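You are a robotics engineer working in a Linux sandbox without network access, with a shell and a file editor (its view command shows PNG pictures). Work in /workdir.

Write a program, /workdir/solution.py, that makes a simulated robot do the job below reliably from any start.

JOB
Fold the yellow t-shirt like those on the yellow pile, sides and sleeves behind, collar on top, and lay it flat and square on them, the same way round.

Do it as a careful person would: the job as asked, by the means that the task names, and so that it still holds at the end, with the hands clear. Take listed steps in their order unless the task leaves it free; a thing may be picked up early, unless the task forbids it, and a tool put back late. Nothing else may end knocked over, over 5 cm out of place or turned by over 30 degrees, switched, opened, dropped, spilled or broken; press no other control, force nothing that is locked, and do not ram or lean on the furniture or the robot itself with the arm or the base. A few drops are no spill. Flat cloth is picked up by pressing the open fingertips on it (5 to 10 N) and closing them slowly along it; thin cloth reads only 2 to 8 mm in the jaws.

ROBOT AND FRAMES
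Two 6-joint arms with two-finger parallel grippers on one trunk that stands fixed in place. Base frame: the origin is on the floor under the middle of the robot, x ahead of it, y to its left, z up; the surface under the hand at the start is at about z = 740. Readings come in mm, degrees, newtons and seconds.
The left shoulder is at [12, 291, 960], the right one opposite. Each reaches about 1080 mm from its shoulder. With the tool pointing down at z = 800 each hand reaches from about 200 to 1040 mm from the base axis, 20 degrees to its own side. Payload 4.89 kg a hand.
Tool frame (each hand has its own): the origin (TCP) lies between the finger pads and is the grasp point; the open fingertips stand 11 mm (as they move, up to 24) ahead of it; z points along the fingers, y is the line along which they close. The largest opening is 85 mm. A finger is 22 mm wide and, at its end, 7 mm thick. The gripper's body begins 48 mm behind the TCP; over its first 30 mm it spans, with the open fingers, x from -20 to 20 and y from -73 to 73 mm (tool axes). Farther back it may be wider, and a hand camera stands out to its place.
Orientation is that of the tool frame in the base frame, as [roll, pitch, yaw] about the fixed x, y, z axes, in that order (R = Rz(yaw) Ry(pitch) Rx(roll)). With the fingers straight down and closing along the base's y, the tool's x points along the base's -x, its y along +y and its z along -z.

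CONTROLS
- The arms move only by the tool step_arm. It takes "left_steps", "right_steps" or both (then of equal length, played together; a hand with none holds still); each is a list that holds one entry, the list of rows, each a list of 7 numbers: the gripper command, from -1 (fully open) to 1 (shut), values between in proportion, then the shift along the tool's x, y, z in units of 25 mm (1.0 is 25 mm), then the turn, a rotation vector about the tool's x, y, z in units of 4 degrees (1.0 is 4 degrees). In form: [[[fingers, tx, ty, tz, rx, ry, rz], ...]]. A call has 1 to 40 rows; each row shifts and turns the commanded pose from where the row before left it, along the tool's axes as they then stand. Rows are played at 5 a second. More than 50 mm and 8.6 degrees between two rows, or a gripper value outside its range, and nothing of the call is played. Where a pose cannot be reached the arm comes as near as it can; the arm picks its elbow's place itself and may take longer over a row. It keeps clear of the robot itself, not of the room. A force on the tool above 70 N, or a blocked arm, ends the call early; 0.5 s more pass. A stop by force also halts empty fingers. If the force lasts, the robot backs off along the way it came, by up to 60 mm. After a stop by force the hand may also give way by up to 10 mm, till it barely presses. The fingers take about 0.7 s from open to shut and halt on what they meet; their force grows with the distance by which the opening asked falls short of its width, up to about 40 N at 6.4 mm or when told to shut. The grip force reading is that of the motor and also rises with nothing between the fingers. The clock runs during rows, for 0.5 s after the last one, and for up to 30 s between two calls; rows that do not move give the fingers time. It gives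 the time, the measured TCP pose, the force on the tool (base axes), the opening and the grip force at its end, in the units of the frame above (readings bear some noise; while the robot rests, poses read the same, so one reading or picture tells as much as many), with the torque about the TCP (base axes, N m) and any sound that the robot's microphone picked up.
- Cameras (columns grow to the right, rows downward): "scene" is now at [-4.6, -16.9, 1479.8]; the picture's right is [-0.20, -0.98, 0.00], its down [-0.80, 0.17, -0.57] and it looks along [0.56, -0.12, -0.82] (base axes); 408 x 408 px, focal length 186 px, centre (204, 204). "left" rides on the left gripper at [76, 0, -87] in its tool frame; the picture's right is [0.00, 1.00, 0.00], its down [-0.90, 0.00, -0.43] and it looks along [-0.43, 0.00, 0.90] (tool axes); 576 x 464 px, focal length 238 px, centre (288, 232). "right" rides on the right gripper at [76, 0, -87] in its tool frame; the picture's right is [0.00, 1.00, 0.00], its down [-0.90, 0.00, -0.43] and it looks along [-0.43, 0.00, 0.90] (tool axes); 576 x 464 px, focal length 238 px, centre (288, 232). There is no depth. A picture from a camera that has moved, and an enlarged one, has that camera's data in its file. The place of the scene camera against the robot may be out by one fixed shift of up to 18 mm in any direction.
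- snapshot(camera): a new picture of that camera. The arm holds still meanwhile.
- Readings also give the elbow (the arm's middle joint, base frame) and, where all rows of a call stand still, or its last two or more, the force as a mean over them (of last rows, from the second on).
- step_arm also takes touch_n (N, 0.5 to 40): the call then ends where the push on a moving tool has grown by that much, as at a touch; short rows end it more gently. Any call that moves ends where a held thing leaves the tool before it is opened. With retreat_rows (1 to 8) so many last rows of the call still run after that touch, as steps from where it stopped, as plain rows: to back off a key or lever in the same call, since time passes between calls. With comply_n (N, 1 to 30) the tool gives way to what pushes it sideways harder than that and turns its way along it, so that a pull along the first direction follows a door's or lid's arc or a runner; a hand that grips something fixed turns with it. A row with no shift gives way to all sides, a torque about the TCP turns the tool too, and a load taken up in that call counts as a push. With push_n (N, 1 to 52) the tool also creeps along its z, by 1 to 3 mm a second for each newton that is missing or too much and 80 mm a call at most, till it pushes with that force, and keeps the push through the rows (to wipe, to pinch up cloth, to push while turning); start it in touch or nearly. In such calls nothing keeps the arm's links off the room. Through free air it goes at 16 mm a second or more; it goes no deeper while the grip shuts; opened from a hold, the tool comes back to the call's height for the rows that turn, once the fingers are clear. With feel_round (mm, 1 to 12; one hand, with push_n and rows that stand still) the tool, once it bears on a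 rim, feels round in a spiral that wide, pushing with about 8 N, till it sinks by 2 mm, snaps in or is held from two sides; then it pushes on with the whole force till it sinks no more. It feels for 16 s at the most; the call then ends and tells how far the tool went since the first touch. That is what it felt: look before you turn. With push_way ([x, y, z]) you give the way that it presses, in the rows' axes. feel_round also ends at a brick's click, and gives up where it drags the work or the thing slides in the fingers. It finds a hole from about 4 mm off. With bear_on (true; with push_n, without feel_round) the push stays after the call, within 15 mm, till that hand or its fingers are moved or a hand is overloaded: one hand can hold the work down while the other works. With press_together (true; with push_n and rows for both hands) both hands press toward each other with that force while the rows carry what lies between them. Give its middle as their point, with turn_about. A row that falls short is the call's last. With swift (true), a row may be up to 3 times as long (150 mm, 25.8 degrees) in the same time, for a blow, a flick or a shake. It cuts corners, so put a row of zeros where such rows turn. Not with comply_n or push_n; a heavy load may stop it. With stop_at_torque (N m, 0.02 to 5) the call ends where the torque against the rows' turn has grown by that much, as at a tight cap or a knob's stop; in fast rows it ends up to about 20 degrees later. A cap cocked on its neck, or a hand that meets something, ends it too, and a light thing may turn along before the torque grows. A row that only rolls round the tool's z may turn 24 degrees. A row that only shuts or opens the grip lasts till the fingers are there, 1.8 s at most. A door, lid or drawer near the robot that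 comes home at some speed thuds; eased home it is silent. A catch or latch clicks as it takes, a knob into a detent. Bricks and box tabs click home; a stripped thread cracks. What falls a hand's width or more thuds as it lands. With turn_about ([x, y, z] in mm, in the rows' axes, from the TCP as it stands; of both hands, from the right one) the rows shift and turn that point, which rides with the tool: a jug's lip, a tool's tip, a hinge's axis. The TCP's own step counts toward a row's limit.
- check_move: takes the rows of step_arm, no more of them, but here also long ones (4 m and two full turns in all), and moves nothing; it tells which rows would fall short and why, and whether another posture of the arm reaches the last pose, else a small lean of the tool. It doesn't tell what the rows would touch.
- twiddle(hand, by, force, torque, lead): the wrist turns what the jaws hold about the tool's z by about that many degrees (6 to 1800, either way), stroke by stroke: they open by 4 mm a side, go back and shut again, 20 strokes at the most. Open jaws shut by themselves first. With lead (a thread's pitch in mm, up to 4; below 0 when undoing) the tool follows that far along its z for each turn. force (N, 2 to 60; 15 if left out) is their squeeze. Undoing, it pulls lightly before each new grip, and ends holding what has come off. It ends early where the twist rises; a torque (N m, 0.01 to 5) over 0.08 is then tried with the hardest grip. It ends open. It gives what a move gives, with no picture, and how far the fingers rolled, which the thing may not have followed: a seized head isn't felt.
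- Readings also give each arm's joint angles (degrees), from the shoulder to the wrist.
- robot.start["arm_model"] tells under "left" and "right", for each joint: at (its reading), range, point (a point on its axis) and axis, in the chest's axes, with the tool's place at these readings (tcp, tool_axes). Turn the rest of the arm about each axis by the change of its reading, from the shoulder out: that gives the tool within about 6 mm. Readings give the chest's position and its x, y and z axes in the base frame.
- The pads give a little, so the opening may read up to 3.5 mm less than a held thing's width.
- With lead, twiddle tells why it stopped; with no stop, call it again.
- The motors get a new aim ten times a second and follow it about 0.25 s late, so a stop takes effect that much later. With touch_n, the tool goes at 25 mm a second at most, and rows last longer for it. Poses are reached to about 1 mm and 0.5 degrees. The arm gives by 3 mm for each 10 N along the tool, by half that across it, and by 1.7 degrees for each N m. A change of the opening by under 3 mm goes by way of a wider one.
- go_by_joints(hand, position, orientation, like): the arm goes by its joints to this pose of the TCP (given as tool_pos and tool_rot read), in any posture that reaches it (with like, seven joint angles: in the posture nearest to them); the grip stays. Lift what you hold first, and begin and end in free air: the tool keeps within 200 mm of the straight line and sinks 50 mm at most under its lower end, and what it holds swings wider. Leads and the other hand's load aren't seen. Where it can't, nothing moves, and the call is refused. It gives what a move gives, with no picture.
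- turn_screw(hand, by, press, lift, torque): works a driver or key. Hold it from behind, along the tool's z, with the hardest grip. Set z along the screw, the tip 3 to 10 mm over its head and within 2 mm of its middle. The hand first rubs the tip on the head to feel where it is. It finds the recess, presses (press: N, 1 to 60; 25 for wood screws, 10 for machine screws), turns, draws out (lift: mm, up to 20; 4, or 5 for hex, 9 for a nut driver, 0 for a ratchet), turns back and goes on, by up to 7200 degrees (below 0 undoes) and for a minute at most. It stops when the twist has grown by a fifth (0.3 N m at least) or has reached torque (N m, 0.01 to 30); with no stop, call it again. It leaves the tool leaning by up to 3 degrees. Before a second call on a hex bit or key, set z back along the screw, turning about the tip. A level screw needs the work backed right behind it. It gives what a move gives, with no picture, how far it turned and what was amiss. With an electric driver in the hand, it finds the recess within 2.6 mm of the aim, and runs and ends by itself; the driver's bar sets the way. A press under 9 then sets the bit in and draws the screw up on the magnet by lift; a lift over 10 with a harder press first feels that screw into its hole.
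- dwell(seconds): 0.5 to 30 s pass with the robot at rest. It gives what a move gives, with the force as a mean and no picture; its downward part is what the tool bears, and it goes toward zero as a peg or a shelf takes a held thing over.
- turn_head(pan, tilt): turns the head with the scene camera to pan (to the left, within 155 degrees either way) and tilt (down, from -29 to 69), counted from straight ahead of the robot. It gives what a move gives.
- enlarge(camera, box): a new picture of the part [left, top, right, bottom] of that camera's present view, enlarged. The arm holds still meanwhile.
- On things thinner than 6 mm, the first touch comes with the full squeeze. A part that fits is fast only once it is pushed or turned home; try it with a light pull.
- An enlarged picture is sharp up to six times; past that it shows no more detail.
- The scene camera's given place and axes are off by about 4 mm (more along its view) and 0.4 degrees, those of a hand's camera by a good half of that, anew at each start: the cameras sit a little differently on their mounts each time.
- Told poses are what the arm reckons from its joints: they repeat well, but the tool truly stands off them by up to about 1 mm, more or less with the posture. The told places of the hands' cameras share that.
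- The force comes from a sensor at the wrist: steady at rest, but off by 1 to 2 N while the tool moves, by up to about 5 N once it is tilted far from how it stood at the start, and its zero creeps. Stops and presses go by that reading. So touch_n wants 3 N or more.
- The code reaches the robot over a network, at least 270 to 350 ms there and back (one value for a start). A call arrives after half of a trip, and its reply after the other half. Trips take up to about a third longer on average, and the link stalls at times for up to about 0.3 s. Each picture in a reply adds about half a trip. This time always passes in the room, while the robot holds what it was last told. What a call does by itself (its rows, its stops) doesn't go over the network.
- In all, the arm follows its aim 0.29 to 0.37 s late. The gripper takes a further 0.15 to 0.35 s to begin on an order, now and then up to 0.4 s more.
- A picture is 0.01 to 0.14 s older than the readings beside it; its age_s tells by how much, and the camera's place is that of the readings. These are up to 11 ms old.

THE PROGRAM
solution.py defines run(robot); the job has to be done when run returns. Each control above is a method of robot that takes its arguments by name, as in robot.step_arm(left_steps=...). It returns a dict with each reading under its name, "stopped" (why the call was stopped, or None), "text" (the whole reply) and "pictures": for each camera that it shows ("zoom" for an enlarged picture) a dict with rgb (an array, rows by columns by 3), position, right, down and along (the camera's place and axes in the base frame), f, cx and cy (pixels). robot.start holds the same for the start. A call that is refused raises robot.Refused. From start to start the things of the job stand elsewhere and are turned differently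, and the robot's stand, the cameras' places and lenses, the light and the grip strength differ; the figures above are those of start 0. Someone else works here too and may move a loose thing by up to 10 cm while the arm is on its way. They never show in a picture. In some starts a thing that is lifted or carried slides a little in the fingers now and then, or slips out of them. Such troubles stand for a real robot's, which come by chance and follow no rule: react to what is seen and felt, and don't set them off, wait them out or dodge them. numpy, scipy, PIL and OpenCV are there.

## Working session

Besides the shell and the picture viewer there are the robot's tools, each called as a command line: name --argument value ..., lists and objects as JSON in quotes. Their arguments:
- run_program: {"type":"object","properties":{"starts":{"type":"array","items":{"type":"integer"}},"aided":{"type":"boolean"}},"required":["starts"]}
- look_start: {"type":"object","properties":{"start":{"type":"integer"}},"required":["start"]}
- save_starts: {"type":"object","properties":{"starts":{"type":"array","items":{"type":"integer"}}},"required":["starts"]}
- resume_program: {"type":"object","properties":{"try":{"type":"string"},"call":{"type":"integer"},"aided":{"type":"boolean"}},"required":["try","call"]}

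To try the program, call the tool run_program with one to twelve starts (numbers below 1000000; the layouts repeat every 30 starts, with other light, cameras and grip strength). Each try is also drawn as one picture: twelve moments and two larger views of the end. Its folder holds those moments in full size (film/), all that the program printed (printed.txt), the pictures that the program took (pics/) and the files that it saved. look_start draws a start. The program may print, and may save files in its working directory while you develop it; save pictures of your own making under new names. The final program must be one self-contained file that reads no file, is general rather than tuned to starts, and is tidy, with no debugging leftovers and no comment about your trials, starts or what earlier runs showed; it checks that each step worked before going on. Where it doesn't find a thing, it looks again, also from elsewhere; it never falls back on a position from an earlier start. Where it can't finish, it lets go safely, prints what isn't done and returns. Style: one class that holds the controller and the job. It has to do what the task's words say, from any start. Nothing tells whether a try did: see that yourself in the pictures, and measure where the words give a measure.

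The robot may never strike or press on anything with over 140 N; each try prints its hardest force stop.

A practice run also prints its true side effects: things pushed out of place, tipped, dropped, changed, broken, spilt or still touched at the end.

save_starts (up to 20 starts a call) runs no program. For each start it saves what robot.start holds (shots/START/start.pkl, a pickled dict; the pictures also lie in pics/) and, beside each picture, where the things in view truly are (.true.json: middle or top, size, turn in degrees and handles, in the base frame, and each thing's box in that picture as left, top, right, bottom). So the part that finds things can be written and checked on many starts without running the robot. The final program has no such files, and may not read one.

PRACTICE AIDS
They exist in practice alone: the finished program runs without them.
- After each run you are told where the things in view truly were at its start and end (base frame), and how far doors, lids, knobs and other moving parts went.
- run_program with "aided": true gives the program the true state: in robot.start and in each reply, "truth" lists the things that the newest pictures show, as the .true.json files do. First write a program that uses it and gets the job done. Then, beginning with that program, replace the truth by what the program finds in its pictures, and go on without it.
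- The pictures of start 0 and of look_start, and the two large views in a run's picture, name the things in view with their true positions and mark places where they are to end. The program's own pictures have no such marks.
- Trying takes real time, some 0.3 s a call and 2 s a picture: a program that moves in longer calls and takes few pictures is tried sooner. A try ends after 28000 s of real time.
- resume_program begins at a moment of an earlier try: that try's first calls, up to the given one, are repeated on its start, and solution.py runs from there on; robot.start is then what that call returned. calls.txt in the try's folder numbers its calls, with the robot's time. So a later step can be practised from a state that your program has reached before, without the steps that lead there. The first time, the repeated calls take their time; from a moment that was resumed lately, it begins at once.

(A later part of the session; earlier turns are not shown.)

View /workdir/dev/m.png

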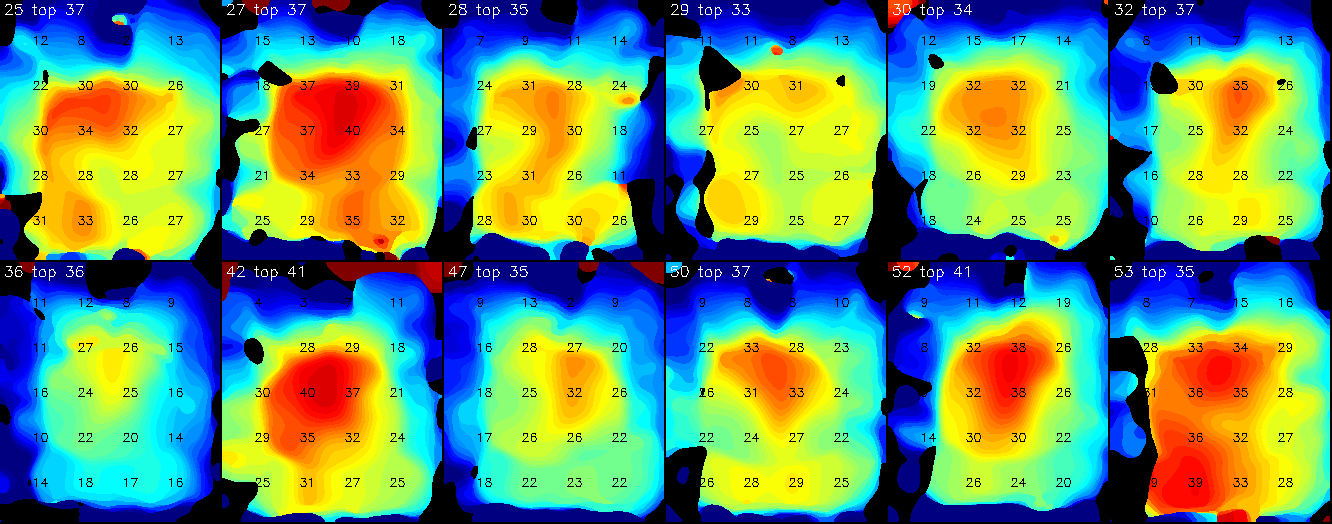

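```bash
cd /workdir && cat dev/main.py
```

```text
"""Fold the yellow t-shirt like those on the pile and lay it on them.

The shirt stays face up. Each side is pinched along its fold line, lifted and
set down again so that the side and its sleeve come to lie behind. The strip is
then pinched across its middle, hangs double, and is laid on the pile ends first.

A "place" is (x, y, heading) on the table. The shirt's place is the middle of its
hem and the pile's is its centre; both head towards the collar. "along" is measured
that way and "across" to the left of it. Lengths are in mm.
"""
import cv2
import numpy as np
from scipy.spatial.transform import Rotation

TABLE = 740.0
UP = np.array([0.0, 0.0, 1.0])
HANDS = ("left", "right")
SIDE = {"left": 1, "right": -1}
FULL_OPENING = 85.0
CAMERA_IN_TOOL = np.array([76.0, 0.0, -87.0])

# The left half of the spread shirt as (along, across), from the hem to the neck.
HALF_SHIRT = [(-1, 0), (-1, 165), (263, 165), (247, 203), (335, 260), (397, 163),
              (433, 70), (447, 55), (436, 33), (432, 0)]
LOGO_ALONG, LOGO_RADIUS = 301.0, 46.0
HEM_PINCH, SHOULDER_PINCH = 20.0, 405.0
NECK_ALONG = 432.0
USUAL_PILE = (215.0, 185.0)

MAP_X, MAP_Y, MAP_CELL = (50.0, 950.0), (-800.0, 700.0), 5.0


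def axes(place):
    """The unit vectors along and across a place."""
    c, s = np.cos(place[2]), np.sin(place[2])
    return np.array([c, s, 0.0]), np.array([-s, c, 0.0])


def spot(place, along, across, z):
    """The base-frame point(s) with these coordinates on a place."""
    a, l = axes(place)
    return (np.array([place[0], place[1], z]) + np.asarray(along, float)[..., None] * a
            + np.asarray(across, float)[..., None] * l)


def shifted(place, along, across, turn=0.0):
    return np.array([*spot(place, along, across, 0.0)[:2], place[2] + turn])


def turned(axis, degrees):
    return Rotation.from_rotvec(np.asarray(axis, float) * np.radians(degrees)).as_matrix()


def pointing_down(camera_side):
    """The tool's axes with the fingers down and the camera on the given side."""
    return np.column_stack([camera_side, np.cross(-UP, camera_side), -UP])


def tip_length(opening):
    """How far the fingertips stand ahead of the TCP."""
    return 11.0 + 13.0 * np.sqrt(1.0 - (opening / FULL_OPENING) ** 2)


def box_outline(length, width):
    return np.array([(-1, -1), (-1, 1), (1, 1), (1, -1)]) * (length / 2, width / 2)


class Trouble(Exception):
    """The job cannot go on."""


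class ShirtFolder:
    allowance = {1: (11.0, 4.0), -1: (10.0, 9.0)}
    pats = ((-88, 74), (-30, 76), (25, 78), (80, 78))
    first_lift, side_opening = (-10, 30), 30.0
    bite_across, carry_across, lean, carry_lean = 57.0, 63.0, 10.0, 10.0

    def __init__(self, robot):
        self.robot = robot
        self.now = robot.start
        self.opening = {hand: FULL_OPENING for hand in HANDS}
        self.shirt = self.pile = None
        self.folded = set()
        self.pile_size = USUAL_PILE
        self.pile_top = TABLE + 40.0

    # ---------------------------------------------------------------- moving

    def call(self, control, **arguments):
        reply = getattr(self.robot, control)(**arguments)
        if "left_tool_pos" in reply:
            self.now = reply
        return reply

    def pose(self, hand):
        turn = Rotation.from_euler("xyz", self.now[hand + "_tool_rot"], degrees=True)
        return np.array(self.now[hand + "_tool_pos"], float), turn.as_matrix()

    def rows(self, stations, step=40.0, turn=8.0, hold=0):
        """Rows through stations, each a dict of hand: (position, axes, opening)."""
        rows = {hand: [] for hand in stations[0]}
        last = {hand: (*self.pose(hand), self.opening[hand]) for hand in rows}
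        for station in stations:
            ways = {hand: (station[hand][0] - last[hand][0],
                           Rotation.from_matrix(last[hand][1].T @ station[hand][1]).as_rotvec())
                    for hand in rows}
            count = int(np.ceil(max(max(np.linalg.norm(way) / step, np.degrees(np.linalg.norm(spin)) / turn, 1)
                                    for way, spin in ways.values())))
            for hand, (way, spin) in ways.items():
                _, start, opening = last[hand]
                for i in range(count):
                    tool = start @ Rotation.from_rotvec(spin * i / count).as_matrix()
                    width = opening + (station[hand][2] - opening) * (i + 1) / count
                    rows[hand].append([float(v) for v in (1 - 2 * width / FULL_OPENING, *(tool.T @ way / count / 25),
                                                          *(np.degrees(spin) / count / 4))])
            last = station
        return {hand: r + [[r[-1][0]] + [0.0] * 6] * hold for hand, r in rows.items()}

    def play(self, rows, **options):
        """Plays rows; returns why they were stopped, or None."""
        for first in range(0, len(next(iter(rows.values()))), 40):
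            part = {hand: r[first:first + 40] for hand, r in rows.items()}
            reply = self.call("step_arm", **{hand + "_steps": [r] for hand, r in part.items()}, **options)
            for hand, r in part.items():
                self.opening[hand] = (1 - r[-1][0]) * FULL_OPENING / 2
            if reply["stopped"]:
                return reply["stopped"]
        return None

    def move(self, *stations, step=40.0, hold=0, **options):
        return self.play(self.rows(stations, step=step, hold=hold), **options)

    def grip(self, opening, count=1, hold=0, hands=HANDS, **options):
        """Works the fingers in `count` rows while the hands keep their places."""
        rows = {}
        for hand in hands:
            widths = [*np.linspace(self.opening[hand], opening, count + 1)[1:], *[opening] * hold]
            rows[hand] = [[float(1 - 2 * w / FULL_OPENING)] + [0.0] * 6 for w in widths]
        return self.play(rows, **options)

    def in_reach(self, *stations):
        rows = self.rows(stations, step=150.0, turn=25.0)
        try:
            reply = self.robot.check_move(**{hand + "_steps": [r] for hand, r in rows.items()})
        except self.robot.Refused:
            return False
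        return "every row is in reach" in reply["text"]

    def press(self, points, tools, opening, force):
        """Sets the fingertips on the given points and leans on them lightly."""
        def at(gap):
            return {hand: (points[hand] - tools[hand][:, 2] * (tip_length(opening) + gap), tools[hand], opening)
                    for hand in points}
        self.move(at(45), at(18))
        self.move(at(-3), step=5.0, touch_n=6)
        for _ in range(4):
            self.grip(opening, 4, hands=list(points), push_n=force)
            if all(abs(self.now[hand + "_force"][2]) > force / 2 for hand in points):
                return True
        return False

    def jaw_gaps(self):
        return [self.now[hand + "_gripper_width"] for hand in HANDS]

    # ---------------------------------------------------------------- seeing

    @staticmethod
    def view_of(camera, picture):
        """A picture with, for each pixel, how yellow it is (0 to 1; NaN where it tells nothing)."""
        rgb = cv2.GaussianBlur(np.asarray(picture["rgb"], np.float32), (0, 0), 0.7)
        red, green, blue = rgb.transpose(2, 0, 1)
        cloth = np.clip(((red - blue) / (red + 5) - 0.28) / 0.28, 0, 1)
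        cloth *= np.clip((green / (red + 1) - 0.45) / 0.1, 0, 1)
        cloth[rgb.max(axis=2) < 22] = np.nan
        if camera in HANDS:
            row, column = np.indices(cloth.shape)
            cloth[row > 238 + 0.6 * np.maximum(0, abs(column - picture["cx"]) - 125)] = np.nan
        return dict(picture, cloth=cloth, grey=rgb.mean(axis=2), weight=1.0 if camera in HANDS else 0.4)

    def look(self, *cameras):
        return [self.view_of(camera, self.call("snapshot", camera=camera)["pictures"][camera]) for camera in cameras]

    @staticmethod
    def sample(view, points, layer="cloth"):
        """What a view shows at a grid of base-frame points."""
        rays = points - np.asarray(view["position"], float)
        depth = np.maximum(rays @ np.asarray(view["along"], float), 1.0)
        column = view["cx"] - 0.5 + view["f"] * (rays @ np.asarray(view["right"], float)) / depth
        row = view["cy"] - 0.5 + view["f"] * (rays @ np.asarray(view["down"], float)) / depth
        return cv2.remap(view[layer], np.clip(column, -9, 9999).astype(np.float32),
                         np.clip(row, -9, 9999).astype(np.float32), cv2.INTER_LINEAR,
                         borderMode=cv2.BORDER_CONSTANT, borderValue=np.nan)

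    def evidence(self, views, points):
        """+1 where the views show cloth, -1 where they show none, 0 where they don't tell."""
        total, weight = 0.0, 0.0
        for view in views:
            cloth = self.sample(view, points)
            total = total + view["weight"] * np.nan_to_num(2 * cloth - 1)
            weight = weight + view["weight"] * np.isfinite(cloth)
        return (total / np.maximum(weight, 1e-6)).astype(np.float32)

    def search(self, views, outline, z, near=None):
        """The place where an outline fits the yellow best, and the share of it that agrees."""
        x, y = np.meshgrid(np.arange(*MAP_X, MAP_CELL), np.arange(*MAP_Y, MAP_CELL), indexing="ij")
        seen = self.evidence(views, np.dstack([x, y, np.full_like(x, z)]))
        middle = (outline.min(axis=0) + outline.max(axis=0)) / 2
        size = int(np.linalg.norm(outline - middle, axis=1).max() / MAP_CELL) + 8
        seen = np.pad(seen, size)
        best = (-np.inf, None)
        for heading in np.radians(np.arange(-45, 46, 3)):
            corners = spot((0, 0, heading), *(outline - middle).T, 0.0)[:, 1::-1] / MAP_CELL + size
            inside = cv2.fillPoly(np.zeros((2 * size + 1,) * 2, np.uint8), [np.round(corners * 8).astype(np.int32)],
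                                  1, shift=3).astype(np.float32)
            disc = cv2.getStructuringElement(cv2.MORPH_ELLIPSE, (13, 13))
            pattern = 2 * inside - cv2.dilate(inside, disc) - 0.75 * cv2.erode(inside, disc)
            score = cv2.matchTemplate(seen, pattern, cv2.TM_CCORR) / abs(pattern).sum()
            if near is not None:
                expected = spot(near, *middle, z)
                score -= 2e-4 * np.hypot(x - expected[0], y - expected[1]) + 0.05 * abs(heading - near[2])
            i, j = np.unravel_index(score.argmax(), score.shape)
            if score[i, j] > best[0]:
                best = (score[i, j], shifted((x[i, j], y[i, j], heading), *-middle))
        return best[1], best[0]

    def edge_offsets(self, views, place, points, normals, z, reach):
        """How far out along its normal the cloth ends at each point (NaN where no view shows it)."""
        way = np.arange(-reach - 7, reach + 8.0)
        lines = points[:, None] + way[:, None] * normals[:, None]
        found = np.full((len(views), len(points)), np.nan)
        for offsets, view in zip(found, views):
            cloth = self.sample(view, spot(place, lines[..., 0], lines[..., 1], z))
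            windows = np.lib.stride_tricks.sliding_window_view(cloth, 15, axis=1)
            drop = np.nan_to_num(windows[..., :7].mean(axis=2) - windows[..., 8:].mean(axis=2))
            at = drop.argmax(axis=1)
            clear = drop.max(axis=1) > 0.55
            offsets[clear] = (way[at] - 0.5 + windows[np.arange(len(points)), at].sum(axis=1))[clear]
        return found

    @staticmethod
    def probes(outline, spacing=8.0, margin=8.0):
        """Points on an outline's longer edges, with their outward normals."""
        points, normals = [], []
        for start, end in zip(outline, np.roll(outline, -1, axis=0)):
            length = np.linalg.norm(end - start)
            for s in np.arange(margin, length - margin, spacing):
                way = (end - start) / length
                points.append(start + s * way)
                normals.append((-way[1], way[0]))
        return np.array(points), np.array(normals)

    def refine(self, views, outline, place, z, stretch=False):
        """Fits an outline to the cloth's edges. Returns its place, its scales and the edges' misfits."""
        scale = np.ones(2)
        for reach in (22, 14, 14):
            points, normals = self.probes(outline * scale)
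            offsets = self.edge_offsets(views, place, points, normals, z, reach)
            seen = np.isfinite(offsets)
            index = np.nonzero(seen)[1]
            p, n, misfit = points[index], normals[index], offsets[seen]
            terms = np.column_stack([n, (p[:, 0] * n[:, 1] - p[:, 1] * n[:, 0]) / 200, p * n / 100 * stretch])
            weight = np.ones(len(misfit))
            for _ in range(6):
                change = np.linalg.solve(terms.T @ (terms * weight[:, None]) + 0.05 * np.eye(5),
                                         terms.T @ (weight * misfit))
                weight = 1 / (1 + ((misfit - terms @ change) / 3.0) ** 2)
            place = shifted(place, change[0], change[1], change[2] / 200)
            scale *= 1 + change[3:] / 100
        return place, scale, misfit - terms @ change

    # ---------------------------------------------------------------- the shirt

    def fold_line(self, side, along):
        """How far from the middle a side is folded; the shoulders go in more, as they spread later."""
        return self.pile_size[1] / 2 - np.interp(along, (HEM_PINCH, SHOULDER_PINCH), self.allowance[side])

    def outline(self):
        """The shirt's outline with the sides that are folded so far."""
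        halves = []
        for side in (1, -1):
            half = HALF_SHIRT
            if side in self.folded:
                half = [half[0], (-1, self.fold_line(side, 0)), (427, self.fold_line(side, 427)), *half[-4:]]
            halves.append(np.array(half, float) * (1, side))
        return np.vstack([halves[0], halves[1][-2:0:-1]])

    def survey(self, views):
        """Finds shirt and pile roughly."""
        self.shirt, shirt_score = self.search(views, self.outline(), TABLE + 3)
        self.pile, pile_score = self.search(views, box_outline(*self.pile_size), TABLE + 25)
        return shirt_score, pile_score

    def find_shirt(self, hover):
        """Hovers over the shirt and fixes its place from both hands' cameras."""
        for _ in range(4):
            self.move(hover(), hold=1)
            views = self.look(*HANDS)
            rough, score = self.search(views, self.outline(), TABLE + 3, near=self.shirt)
            place, _, misfit = self.refine(views, self.outline(), rough, TABLE + 3 + 2 * len(self.folded))
            moved = np.linalg.norm(spot(place, [0, 430], 0, 0) - spot(self.shirt, [0, 430], 0, 0), axis=1).max()
            self.shirt = place
            self.views = views
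            self.note("shirt", place, score, len(misfit), np.percentile(abs(misfit), [50, 90]), moved)
            if moved < 45:
                return
        raise Trouble("the shirt was not found")

    def fold_side(self, side):
        def tools():
            return {hand: pointing_down(-axes(self.shirt)[0]) for hand in HANDS}

        def points(out=0.0, z=TABLE):
            return {hand: spot(self.shirt, along, side * (self.fold_line(side, along) + out), z)
                    for hand, along in (("left", HEM_PINCH), ("right", SHOULDER_PINCH))}

        def station(out, z, opening):
            return {hand: (point, tools()[hand], opening) for hand, point in points(out, z).items()}

        self.find_shirt(lambda: station(-30, TABLE + 195, self.side_opening))
        self.press(points(z=TABLE + 3), tools(), self.side_opening, 7)
        self.look(*HANDS)
        self.grip(0.0, 3, hold=2, push_n=6)
        self.note("closed", self.jaw_gaps())
        z = np.mean([self.pose(hand)[0][2] for hand in HANDS])
        shift = 30.0
        if side > 0:
            corners = spot(self.pile, *box_outline(*self.pile_size).T, 0.0)
            gap = min((corners - spot(self.shirt, 0, self.fold_line(side, 0), 0.0)) @ axes(self.shirt)[1])
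            shift = float(np.clip(gap - 110, 45, 110))
        stopped = self.move(station(self.first_lift[0], z + self.first_lift[1], 0.0), station(shift - 190, z + 162, 0.0), step=20.0, hold=2)
        self.note("lifted", shift, self.jaw_gaps())
        if stopped:
            raise Trouble("slipped: " + stopped)
        stopped = self.move(station(shift - 10, z + 8, 0.0), station(shift, z + 6, 0.0), step=15.0, hold=1)
        self.note("laid", self.jaw_gaps())
        if stopped:
            raise Trouble("slipped: " + stopped)
        self.grip(30.0, hold=1)
        self.move(station(shift + 15, z + 40, 30.0), station(shift, z + 120, 30.0))
        self.folded.add(side)
        self.shirt = shifted(self.shirt, 0, side * shift)

    # ---------------------------------------------------------------- the pile

    def measure_pile(self):
        """Looks down on the pile from two sides: its height, place and size."""
        for _ in range(3):
            tool = pointing_down(-axes(self.pile)[0])
            views = []
            for across in (60, -60):
                camera = spot(self.pile, -28, across, self.pile_top + 340)
                self.move({"left": (camera - tool @ CAMERA_IN_TOOL, tool, FULL_OPENING)}, hold=1)
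                views += self.look("left")
            rough, score = self.search(views, box_outline(*self.pile_size), self.pile_top - 10, near=self.pile)
            moved = np.linalg.norm(rough[:2] - self.pile[:2])
            self.pile = rough
            if moved < 35:
                break
        along, across = np.meshgrid(np.arange(-70, 70.0), np.arange(-60, 60.0))
        heights = np.arange(TABLE + 5, TABLE + 130)
        likeness = []
        for z in heights:
            first, second = (self.sample(view, spot(self.pile, along, across, z), "grey") for view in views)
            both = np.isfinite(first + second)
            likeness.append(np.corrcoef(first[both], second[both])[0, 1])
        self.pile_top = heights[np.argmax(likeness)] + 8
        self.pile, scale, misfit = self.refine(views, box_outline(*USUAL_PILE), self.pile, self.pile_top - 18, True)
        self.pile_size = USUAL_PILE * scale
        self.note("pile", self.pile, score, self.pile_top, self.pile_size, len(misfit),
                  np.percentile(abs(misfit), [50, 90]))

    def side_by_side(self, place, tilt=0.0):
        """Tools that close along a place, cameras outward, leaning apart and tilted ahead."""
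        a, l = axes(place)
        return {hand: turned(l, -tilt * (hand == "right")) @ turned(a, -self.lean * side) @ pointing_down(l * side)
                for hand, side in SIDE.items()}

    def over(self, place, along, across, z, opening, tilt=0.0):
        """Both hands side by side with their TCPs at these coordinates."""
        tools = self.side_by_side(place, tilt)
        return {hand: (spot(place, along, across * side, z), tools[hand], opening) for hand, side in SIDE.items()}

    def crease(self):
        pass

    def fold_onto_pile(self):
        middle = NECK_ALONG - self.pile_size[0]
        near_edge = -self.pile_size[0] / 2 + 8
        self.move({"left": (spot(self.shirt, HEM_PINCH, 130, TABLE + 180), self.pose("left")[1], 70.0),
                   "right": (spot(self.shirt, 350, -130, TABLE + 180), self.pose("right")[1], 70.0)})
        self.find_shirt(lambda: self.over(self.shirt, middle, 100, TABLE + 200, 70.0))
        self.crease()
        points = {hand: spot(self.shirt, middle, self.bite_across * side, TABLE + 6) for hand, side in SIDE.items()}
        self.press(points, self.side_by_side(self.shirt), 70.0, 9)
        self.look(*HANDS)
        self.grip(0.0, 7, hold=2, push_n=8)
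        self.note("closed", self.jaw_gaps())
        first = self.over(self.shirt, middle, self.carry_across, TABLE + 85, 0.0)
        self.lean = self.carry_lean
        stopped = self.move(first,
                            self.over(self.shirt, middle, self.carry_across, self.pile_top + 264, 0.0), step=30.0)
        self.note("lifted", self.jaw_gaps())
        if stopped:
            raise Trouble("slipped: " + stopped)
        top = self.pile_top + tip_length(0.0)
        tilt = next((t for t in (0, 15, 30) if self.in_reach(self.over(self.pile, 108, self.carry_across, top + 240, 0.0, t))), 30)
        stopped = self.move(self.over(self.pile, 108, self.carry_across, top + 240, 0.0, tilt), step=35.0, hold=2)
        self.note("carried", tilt, self.jaw_gaps())
        if stopped:
            raise Trouble("slipped: " + stopped)
        self.look(*HANDS)
        stopped = self.move(self.over(self.pile, 108, self.carry_across, top + 200, 0.0, tilt),
                            self.over(self.pile, near_edge + 38, self.carry_across, top + 24, 0.0),
                            self.over(self.pile, near_edge + 30, self.carry_across, top + 18, 0.0), step=20.0, hold=1)
        self.note("on pile", self.jaw_gaps())
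        if stopped:
            raise Trouble("slipped: " + stopped)
        self.grip(30.0, hold=1)
        self.move(self.over(self.pile, near_edge + 5, self.carry_across, top + 42, 30.0), self.over(self.pile, near_edge + 5, self.carry_across, top + 70, 30.0))

    def pat_flat(self):
        top = self.pile_top + tip_length(0.0)
        self.lean = 10.0
        self.look("left")
        self.note("released")
        for along, across in self.pats:
            self.move(self.over(self.pile, along, across, top + 52, 0.0), self.over(self.pile, along, across, top + 24, 0.0),
                      step=25.0)
            self.grip(0.0, 8, push_n=8)
            self.move(self.over(self.pile, along, across, top + 52, 0.0), step=25.0)
        self.move(self.over(self.pile, 0, 110, top + 170, FULL_OPENING))

    def inspect(self):
        self.move({"right": (spot(self.pile, -100, -400, TABLE + 230), pointing_down(-axes(self.pile)[0]), FULL_OPENING)})
        tool = pointing_down(-axes(self.pile)[0])
        for across in (70, 0):
            camera = spot(self.pile, -28, across, self.pile_top + 350)
            self.move({"left": (camera - tool @ CAMERA_IN_TOOL, tool, FULL_OPENING)}, hold=1)
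            self.look("left")
        self.note("end")

    # ---------------------------------------------------------------- the job

    def note(self, *what):
        pass

    def do_job(self):
        scores = self.survey([self.view_of(*item) for item in self.robot.start["pictures"].items()])
        self.note("survey", self.shirt, self.pile, scores)
        self.measure_pile()
        for side in (1, -1):
            self.fold_side(side)
        self.fold_onto_pile()
        self.pat_flat()
        self.inspect()

    def run(self):
        try:
            self.do_job()
        except Trouble as trouble:
            print("Not done:", trouble)
            self.look("left", "right", "scene")
            self.note("trouble")


def run(robot):
    ShirtFolder(robot).run()
```

```bash
cd /workdir && cat dev/wrap.py; cat dev/mk2.sh; cat dev/x3.py; ls; ls dev
```

```text
# ---- dev wrapper (logging only)
np.set_printoptions(precision=2, suppress=True, linewidth=200)
def log(*a):
    with open("log.txt", "a") as f: print(*a, file=f)
class Dev(ShirtFolder):
    truth = None; ncall = 0
    def call(self, control, **a):
        r = super().call(control, **a); self.ncall += 1
        if r.get("truth"): self.truth = r["truth"]; self.fresh = True; self.keep(r["truth"])
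        if control == "step_arm":
            o = {k: v for k, v in a.items() if not k.endswith("_steps")}
            n = len(next(v for k, v in a.items() if k.endswith("_steps"))[0])
            extra = [l for l in r["text"].split("\n") if l and not l.startswith(("time_s", "left_", "right_", "chest", "head", "left joints", "right joints", "stops so far"))]
            log("   .%d t%.1f n%d" % (self.ncall, r["time_s"], n), o or "", *["| %s %s Fz%.0f w%.1f g%.0f" % (h[0], np.round(r[h + "_tool_pos"]).astype(int), r[h + "_force"][2], r[h + "_gripper_width"], r[h + "_finger_force"]) for h in HANDS], "STOP " + r["stopped"].split("; the commanded")[0] if r["stopped"] else "", extra if extra and not r["stopped"] else "")
        return r
    def in_reach(self, *s):
        self.ncall += 1
        return super().in_reach(*s)
    def keep(self, truth):
        import json
        with open("truth.jsonl", "a") as f: f.write(json.dumps({"call": self.ncall, "t": self.now["time_s"], "things": truth}) + "\n")
    def note(self, tag, *what):
        log(tag.upper(), "t%.1f" % self.now["time_s"], *[np.round(w, 3) if not isinstance(w, str) else w for w in what])
        truth = self.truth or self.robot.start.get("truth")
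        if not truth or not getattr(self, "fresh", True): return
        self.fresh = False
        def loc(place, P, z):
            a, l = axes(place); return [[round((p - spot(place, 0, 0, z)) @ v) for v in (a, l, UP)] for p in np.array(P, float)]
        piles = [t for t in truth if t["name"].startswith("folded")]
        if piles and self.pile is not None:
            t = max(piles, key=lambda t: t["centre"][2])
            self.tp = np.array([*t["centre"][:2], np.radians(t["yaw"] + 90)])
            if tag in ("pile", "survey", "end", "released", "trouble", "repile"):
                log("     TRUE pile", t["centre"], t["yaw"] + 90, "in est frame", loc(self.pile, [t["centre"]], TABLE), "dturn %.1f" % (t["yaw"] + 90 - np.degrees(self.pile[2])))
        for t in truth:
            if t["name"] == "yellow t-shirt" and tag != "pile":
                onpile = tag in ("end", "released", "patted")
                place, z = (self.tp, 782) if onpile else (self.shirt, TABLE)
                log("     TRUE shirt", "own", loc(place, t["own_corners"], z), "neck", loc(place, [t["neck"]], z), "outline", loc(place, t["corners"], z), "top", t["top_z"] - z, "open", t["lies_open"])

LAY=[[275.5, -211.5, 5.0, 529.0, 237.0, 11.0], [248.5, -190.0, -7.8, 451.0, 255.0, -3.0], [255.0, -334.5, 6.0, 487.0, 121.0, 2.0], [284.0, -215.5, 0.7, 479.0, 224.0, 5.0], [276.5, -258.0, 7.7, 518.0, 226.0, -14.0], [285.0, -158.0, -9.7, 618.0, 230.0, 12.0], [288.0, -214.0, -2.5, 575.0, 257.0, -10.0], [260.0, -163.5, -12.4, 582.0, 236.0, 15.0], [281.0, -292.5, -2.3, 519.0, 115.0, 18.0], [266.5, -197.5, -7.5, 428.0, 228.0, -12.0], [320.0, -180.0, -2.0, 615.0, 220.0, 8.0], [320.5, -345.5, 10.9, 594.0, 131.0, -6.0], [271.0, -239.5, 3.5, 580.0, 234.0, 12.0], [264.5, -169.0, -13.0, 630.0, 223.0, 3.0], [219.5,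 -162.5, -1.6, 544.0, 245.0, -5.0], [282.5, -185.0, -7.1, 573.0, 238.0, -27.0], [233.5, -208.0, 7.1, 493.0, 219.0, -5.0], [264.5, -249.0, 7.1, 576.0, 243.0, 3.0], [332.5, -223.0, 1.8, 656.0, 227.0, -24.0], [256.5, -219.0, 7.5, 493.0, 228.0, -3.0], [235.5, -193.5, -1.1, 553.0, 228.0, 2.0], [329.0, -156.0, -7.8, 657.0, 260.0, -4.0], [314.0, -166.0, 0.3, 469.0, 213.0, 14.0], [270.0, -190.5, -8.5, 498.0, 251.0, 24.0], [301.0, -169.5, 0.3, 460.0, 253.0, 3.0], [369.0, -187.5, -3.4, 649.0, 252.0, -13.0], [268.5, -178.0, -7.4, 511.0, 245.0, 8.0], [299.5, -225.5, -0.9, 589.0, 243.0, -8.0], [295.0, -197.0, 3.2, 569.0, 232.0, -6.0], [296.0, -238.5, 2.7, 441.0, 269.0, -10.0]]

def layout(robot):
    f = ShirtFolder(robot); f.survey([f.view_of(*i) for i in robot.start["pictures"].items()])
    return int(np.argmin([np.hypot(*(f.shirt[:2] - L[:2])) + np.hypot(*(f.pile[:2] - L[3:5])) + 2 * abs(np.degrees(f.pile[2]) - L[5]) + 3 * abs(np.degrees(f.shirt[2]) - L[2]) for L in LAY]))
def run(robot):
    Dev(robot).run()
#!/bin/bash
# mk2.sh [extra.py] : solution.py = main.py + logging wrapper (+ extra)
cd /workdir; cat dev/main.py dev/wrap.py "$@" > solution.py; python3 -m py_compile solution.py
class X(Dev):
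    def crease(self):
        al = np.array([15., 110, 219, 330, 400]); out = []
        for h, side in enumerate((1, -1)):
            pts = np.column_stack([al, al * 0 + 84 * side]); n = np.tile([0., side], (5, 1))
            out.append(84 + self.edge_offsets(self.views, self.shirt, pts, n, TABLE + 8, 25)[h])
        log("WIDTHS", np.round(out[0]), np.round(out[1]))
def run(robot):
    x = X(robot); k = layout(robot); x.var = k % 3
    x.bite_across, x.carry_across, x.lean, x.carry_lean = [(57, 63, 8, 20), (57, 66, 4, 26), (52, 60, 8, 20)][x.var]
    x.first_lift = [(-10, 30), (0, 60)][k % 2]
    log("VARIANT", "%d%s" % (x.var, "ab"[k % 2]))
    x.run()
__pycache__
dev
pics
runs
shots
solution.py
start0
avg.png
cams.py
col.py
e1.py
e2.py
e3.py
e4.py
e5.py
e6.py
e7.py
e8.py
ends.py
flips.py
hmap.py
kin.py
last.sh
layouts.py
lib.py
m.png
main.py
mk.sh
mk2.sh
mont.py
ov0.png
ov1.png
ov2.png
ov3.png
overview.py
reach.py
stages.py
t1.py
t2.py
t_survey.py
top.py
wrap.py
x1.py
x2.py
x3.py
```

```bash
cd /workdir && cat dev/top.py dev/ends.py dev/hmap.py; ls runs | tail -15; ls runs/017_start3* runs/017_start3*/pics 2>/dev/null | head -80
```

```text
"""top.py: rectified top-down crops. used as module"""
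import json,cv2,numpy as np,sys,glob,os
sys.path.insert(0,'/workdir/dev'); from main import *
def load(f):
    d=json.load(open(f[:-4]+'.json')); d['rgb']=cv2.imread(f)[:,:,::-1].copy()
    for k in ('position','right','down','along'): d[k]=np.array(d[k],float)
    return d
def rect(p,place,z,al,ac,res=0.75):
    A,L=np.meshgrid(np.arange(al[1],al[0],-res),np.arange(ac[1],ac[0],-res),indexing='ij')
    P=spot(place,A,L,z); d=P-p['position']; w=d@p['along']
    u=p['cx']+p['f']*(d@p['right'])/w-.5; v=p['cy']+p['f']*(d@p['down'])/w-.5
    im=cv2.remap(p['rgb'][:,:,::-1].copy(),u.astype('f4'),v.astype('f4'),cv2.INTER_CUBIC)
    return im,(lambda a,l:(int((ac[1]-l)/res),int((al[1]-a)/res)))
def truths(run):
    return [json.loads(l) for l in open(run+'/truth.jsonl')]
def truepile(run,last=True):
    ts=[max([t for t in T['things'] if t['name'].startswith('folded')],key=lambda t:t['centre'][2]) for T in truths(run) if any(t['name'].startswith('folded') and t['centre'][2]>765 for t in T['things'])]
    t=ts[-1 if last else 0]; return np.array([*t['centre'][:2],np.radians(t['yaw']+90)])
def grid(ims,cols,out='/workdir/dev/m.png'):
    h=max(i.shape[0] for i in ims); w=max(i.shape[1] for i in ims)
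    ims=[cv2.copyMakeBorder(i,0,h-i.shape[0]+2,0,w-i.shape[1]+2,0) for i in ims]
    while len(ims)%cols: ims.append(np.zeros_like(ims[0]))
    cv2.imwrite(out,np.vstack([np.hstack(ims[i:i+cols]) for i in range(0,len(ims),cols)]))
from top import *
import re
ims=[]
runs=[r for p in sys.argv[1:] for r in glob.glob(f'/workdir/runs/{p}*')]
def var(r):
    m=re.search(r'VARIANT (\S+)',open(r+'/log.txt').read()) if os.path.exists(r+'/log.txt') else None
    return m.group(1) if m else ''
for run in sorted(runs,key=lambda r:(var(r),int(r.split('start')[1]))):
    f=sorted(glob.glob(run+'/pics/*_left.png'))[-1]
    try: pl=truepile(run)
    except Exception as e: print(run,e); continue
    p=load(f); im,px=rect(p,pl,788,(-150,150),(-135,135),0.8)
    v=ShirtFolder.view_of('x',p); A,L=np.meshgrid(np.arange(-160,160.),np.arange(-150,150.),indexing='ij')
    m=(np.nan_to_num(ShirtFolder.sample(v,spot(pl,A,L,788)))>0.5).astype('u1')
    ct=max(cv2.findContours(m,0,1)[0],key=len); m=cv2.drawContours(np.zeros_like(m),[ct],0,1,-1)>0
    w=lambda a0,a1:(int(L[m&(A>a0)&(A<a1)].max()),int(L[m&(A>a0)&(A<a1)].min())) if (m&(A>a0)&(A<a1)).any() else None
    T=[t for T in truths(run) for t in T['things'] if t['name']=='yellow t-shirt'][-1]
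    print(run.split('/')[-1],'v',var(run),'along',int(A[m].min()),int(A[m].max()),'across: fold',w(-100,-60),'mid',w(-30,30),'shoulder',w(40,100),'top',T['top_z']-782)
    cv2.rectangle(im,px(114.5,94.5),px(-114.5,-94.5),(255,0,0),1); cv2.putText(im,run.split('start')[1]+' v'+var(run),(3,14),0,.5,(255,255,255)); ims.append(im)
grid(ims,4)
from top import *
ims=[]
runs=[r for p in sys.argv[1:] for r in glob.glob(f'/workdir/runs/{p}*')]
for run in sorted(runs,key=lambda r:int(r.split('start')[1])):
    fs=sorted(glob.glob(run+'/pics/*_left.png'))[-2:]; pl=truepile(run)
    ps=[load(f) for f in fs]; zs=np.arange(765,835,1.); C=[]
    for z in zs:
        g=[cv2.cvtColor(rect(p,pl,z,(-130,130),(-110,110),1.0)[0],cv2.COLOR_BGR2GRAY).astype('f4') for p in ps]
        g=[cv2.GaussianBlur(x,(0,0),1.0)-cv2.GaussianBlur(x,(0,0),6) for x in g]; B=lambda x:cv2.GaussianBlur(x,(0,0),9)
        C.append(B(g[0]*g[1])/np.sqrt(B(g[0]**2)*B(g[1]**2)+1e-4))
    C=np.array(C); h=zs[C.argmax(0)]-782; ok=C.max(0)>0.45
    im=cv2.applyColorMap(np.clip(h*255/45,0,255).astype('u1'),cv2.COLORMAP_JET); im[~ok]=0
    T=[t for T in truths(run) for t in T['things'] if t['name']=='yellow t-shirt'][-1]
    cv2.putText(im,run.split('start')[1]+' top %d'%(T['top_z']-782),(3,14),0,.5,(255,255,255))
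    for y in range(40,240,45):
        for x in range(40,200,45):
            if ok[y,x]: cv2.putText(im,'%d'%h[y,x],(x-8,y+4),0,.4,(0,0,0))
    ims.append(im)
grid(ims,6)
016_start24
016_start26
016_start44
017_start25
017_start27
017_start28
017_start29
017_start30
017_start32
017_start36
017_start42
017_start47
017_start50
017_start52
017_start53
runs/017_start30:
calls.txt
film
film.png
log.txt
pics
printed.txt
solution.py
truth.jsonl

runs/017_start30/pics:
000_left.json
000_left.png
000_right.json
000_right.png
000_scene.json
000_scene.png
002_left.json
002_left.png
005_left.json
005_left.png
007_left.json
007_left.png
008_right.json
008_right.png
014_left.json
014_left.png
015_right.json
015_right.png
024_left.json
024_left.png
025_right.json
025_right.png
030_left.json
030_left.png
031_right.json
031_right.png
042_left.json
042_left.png
043_right.json
043_right.png
048_left.json
048_left.png
050_right.json
050_right.png
057_left.json
057_left.png
058_right.json
058_right.png
063_left.json
063_left.png
084_left.json
084_left.png
086_left.json
086_left.png

runs/017_start32:
calls.txt
film
film.png
log.txt
pics
printed.txt
solution.py
truth.jsonl

runs/017_start32/pics:
000_left.json
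000_left.png
000_right.json
000_right.png
000_scene.json
000_scene.png
002_left.json
002_left.png
005_left.json
005_left.png
007_left.json
007_left.png
008_right.json
```

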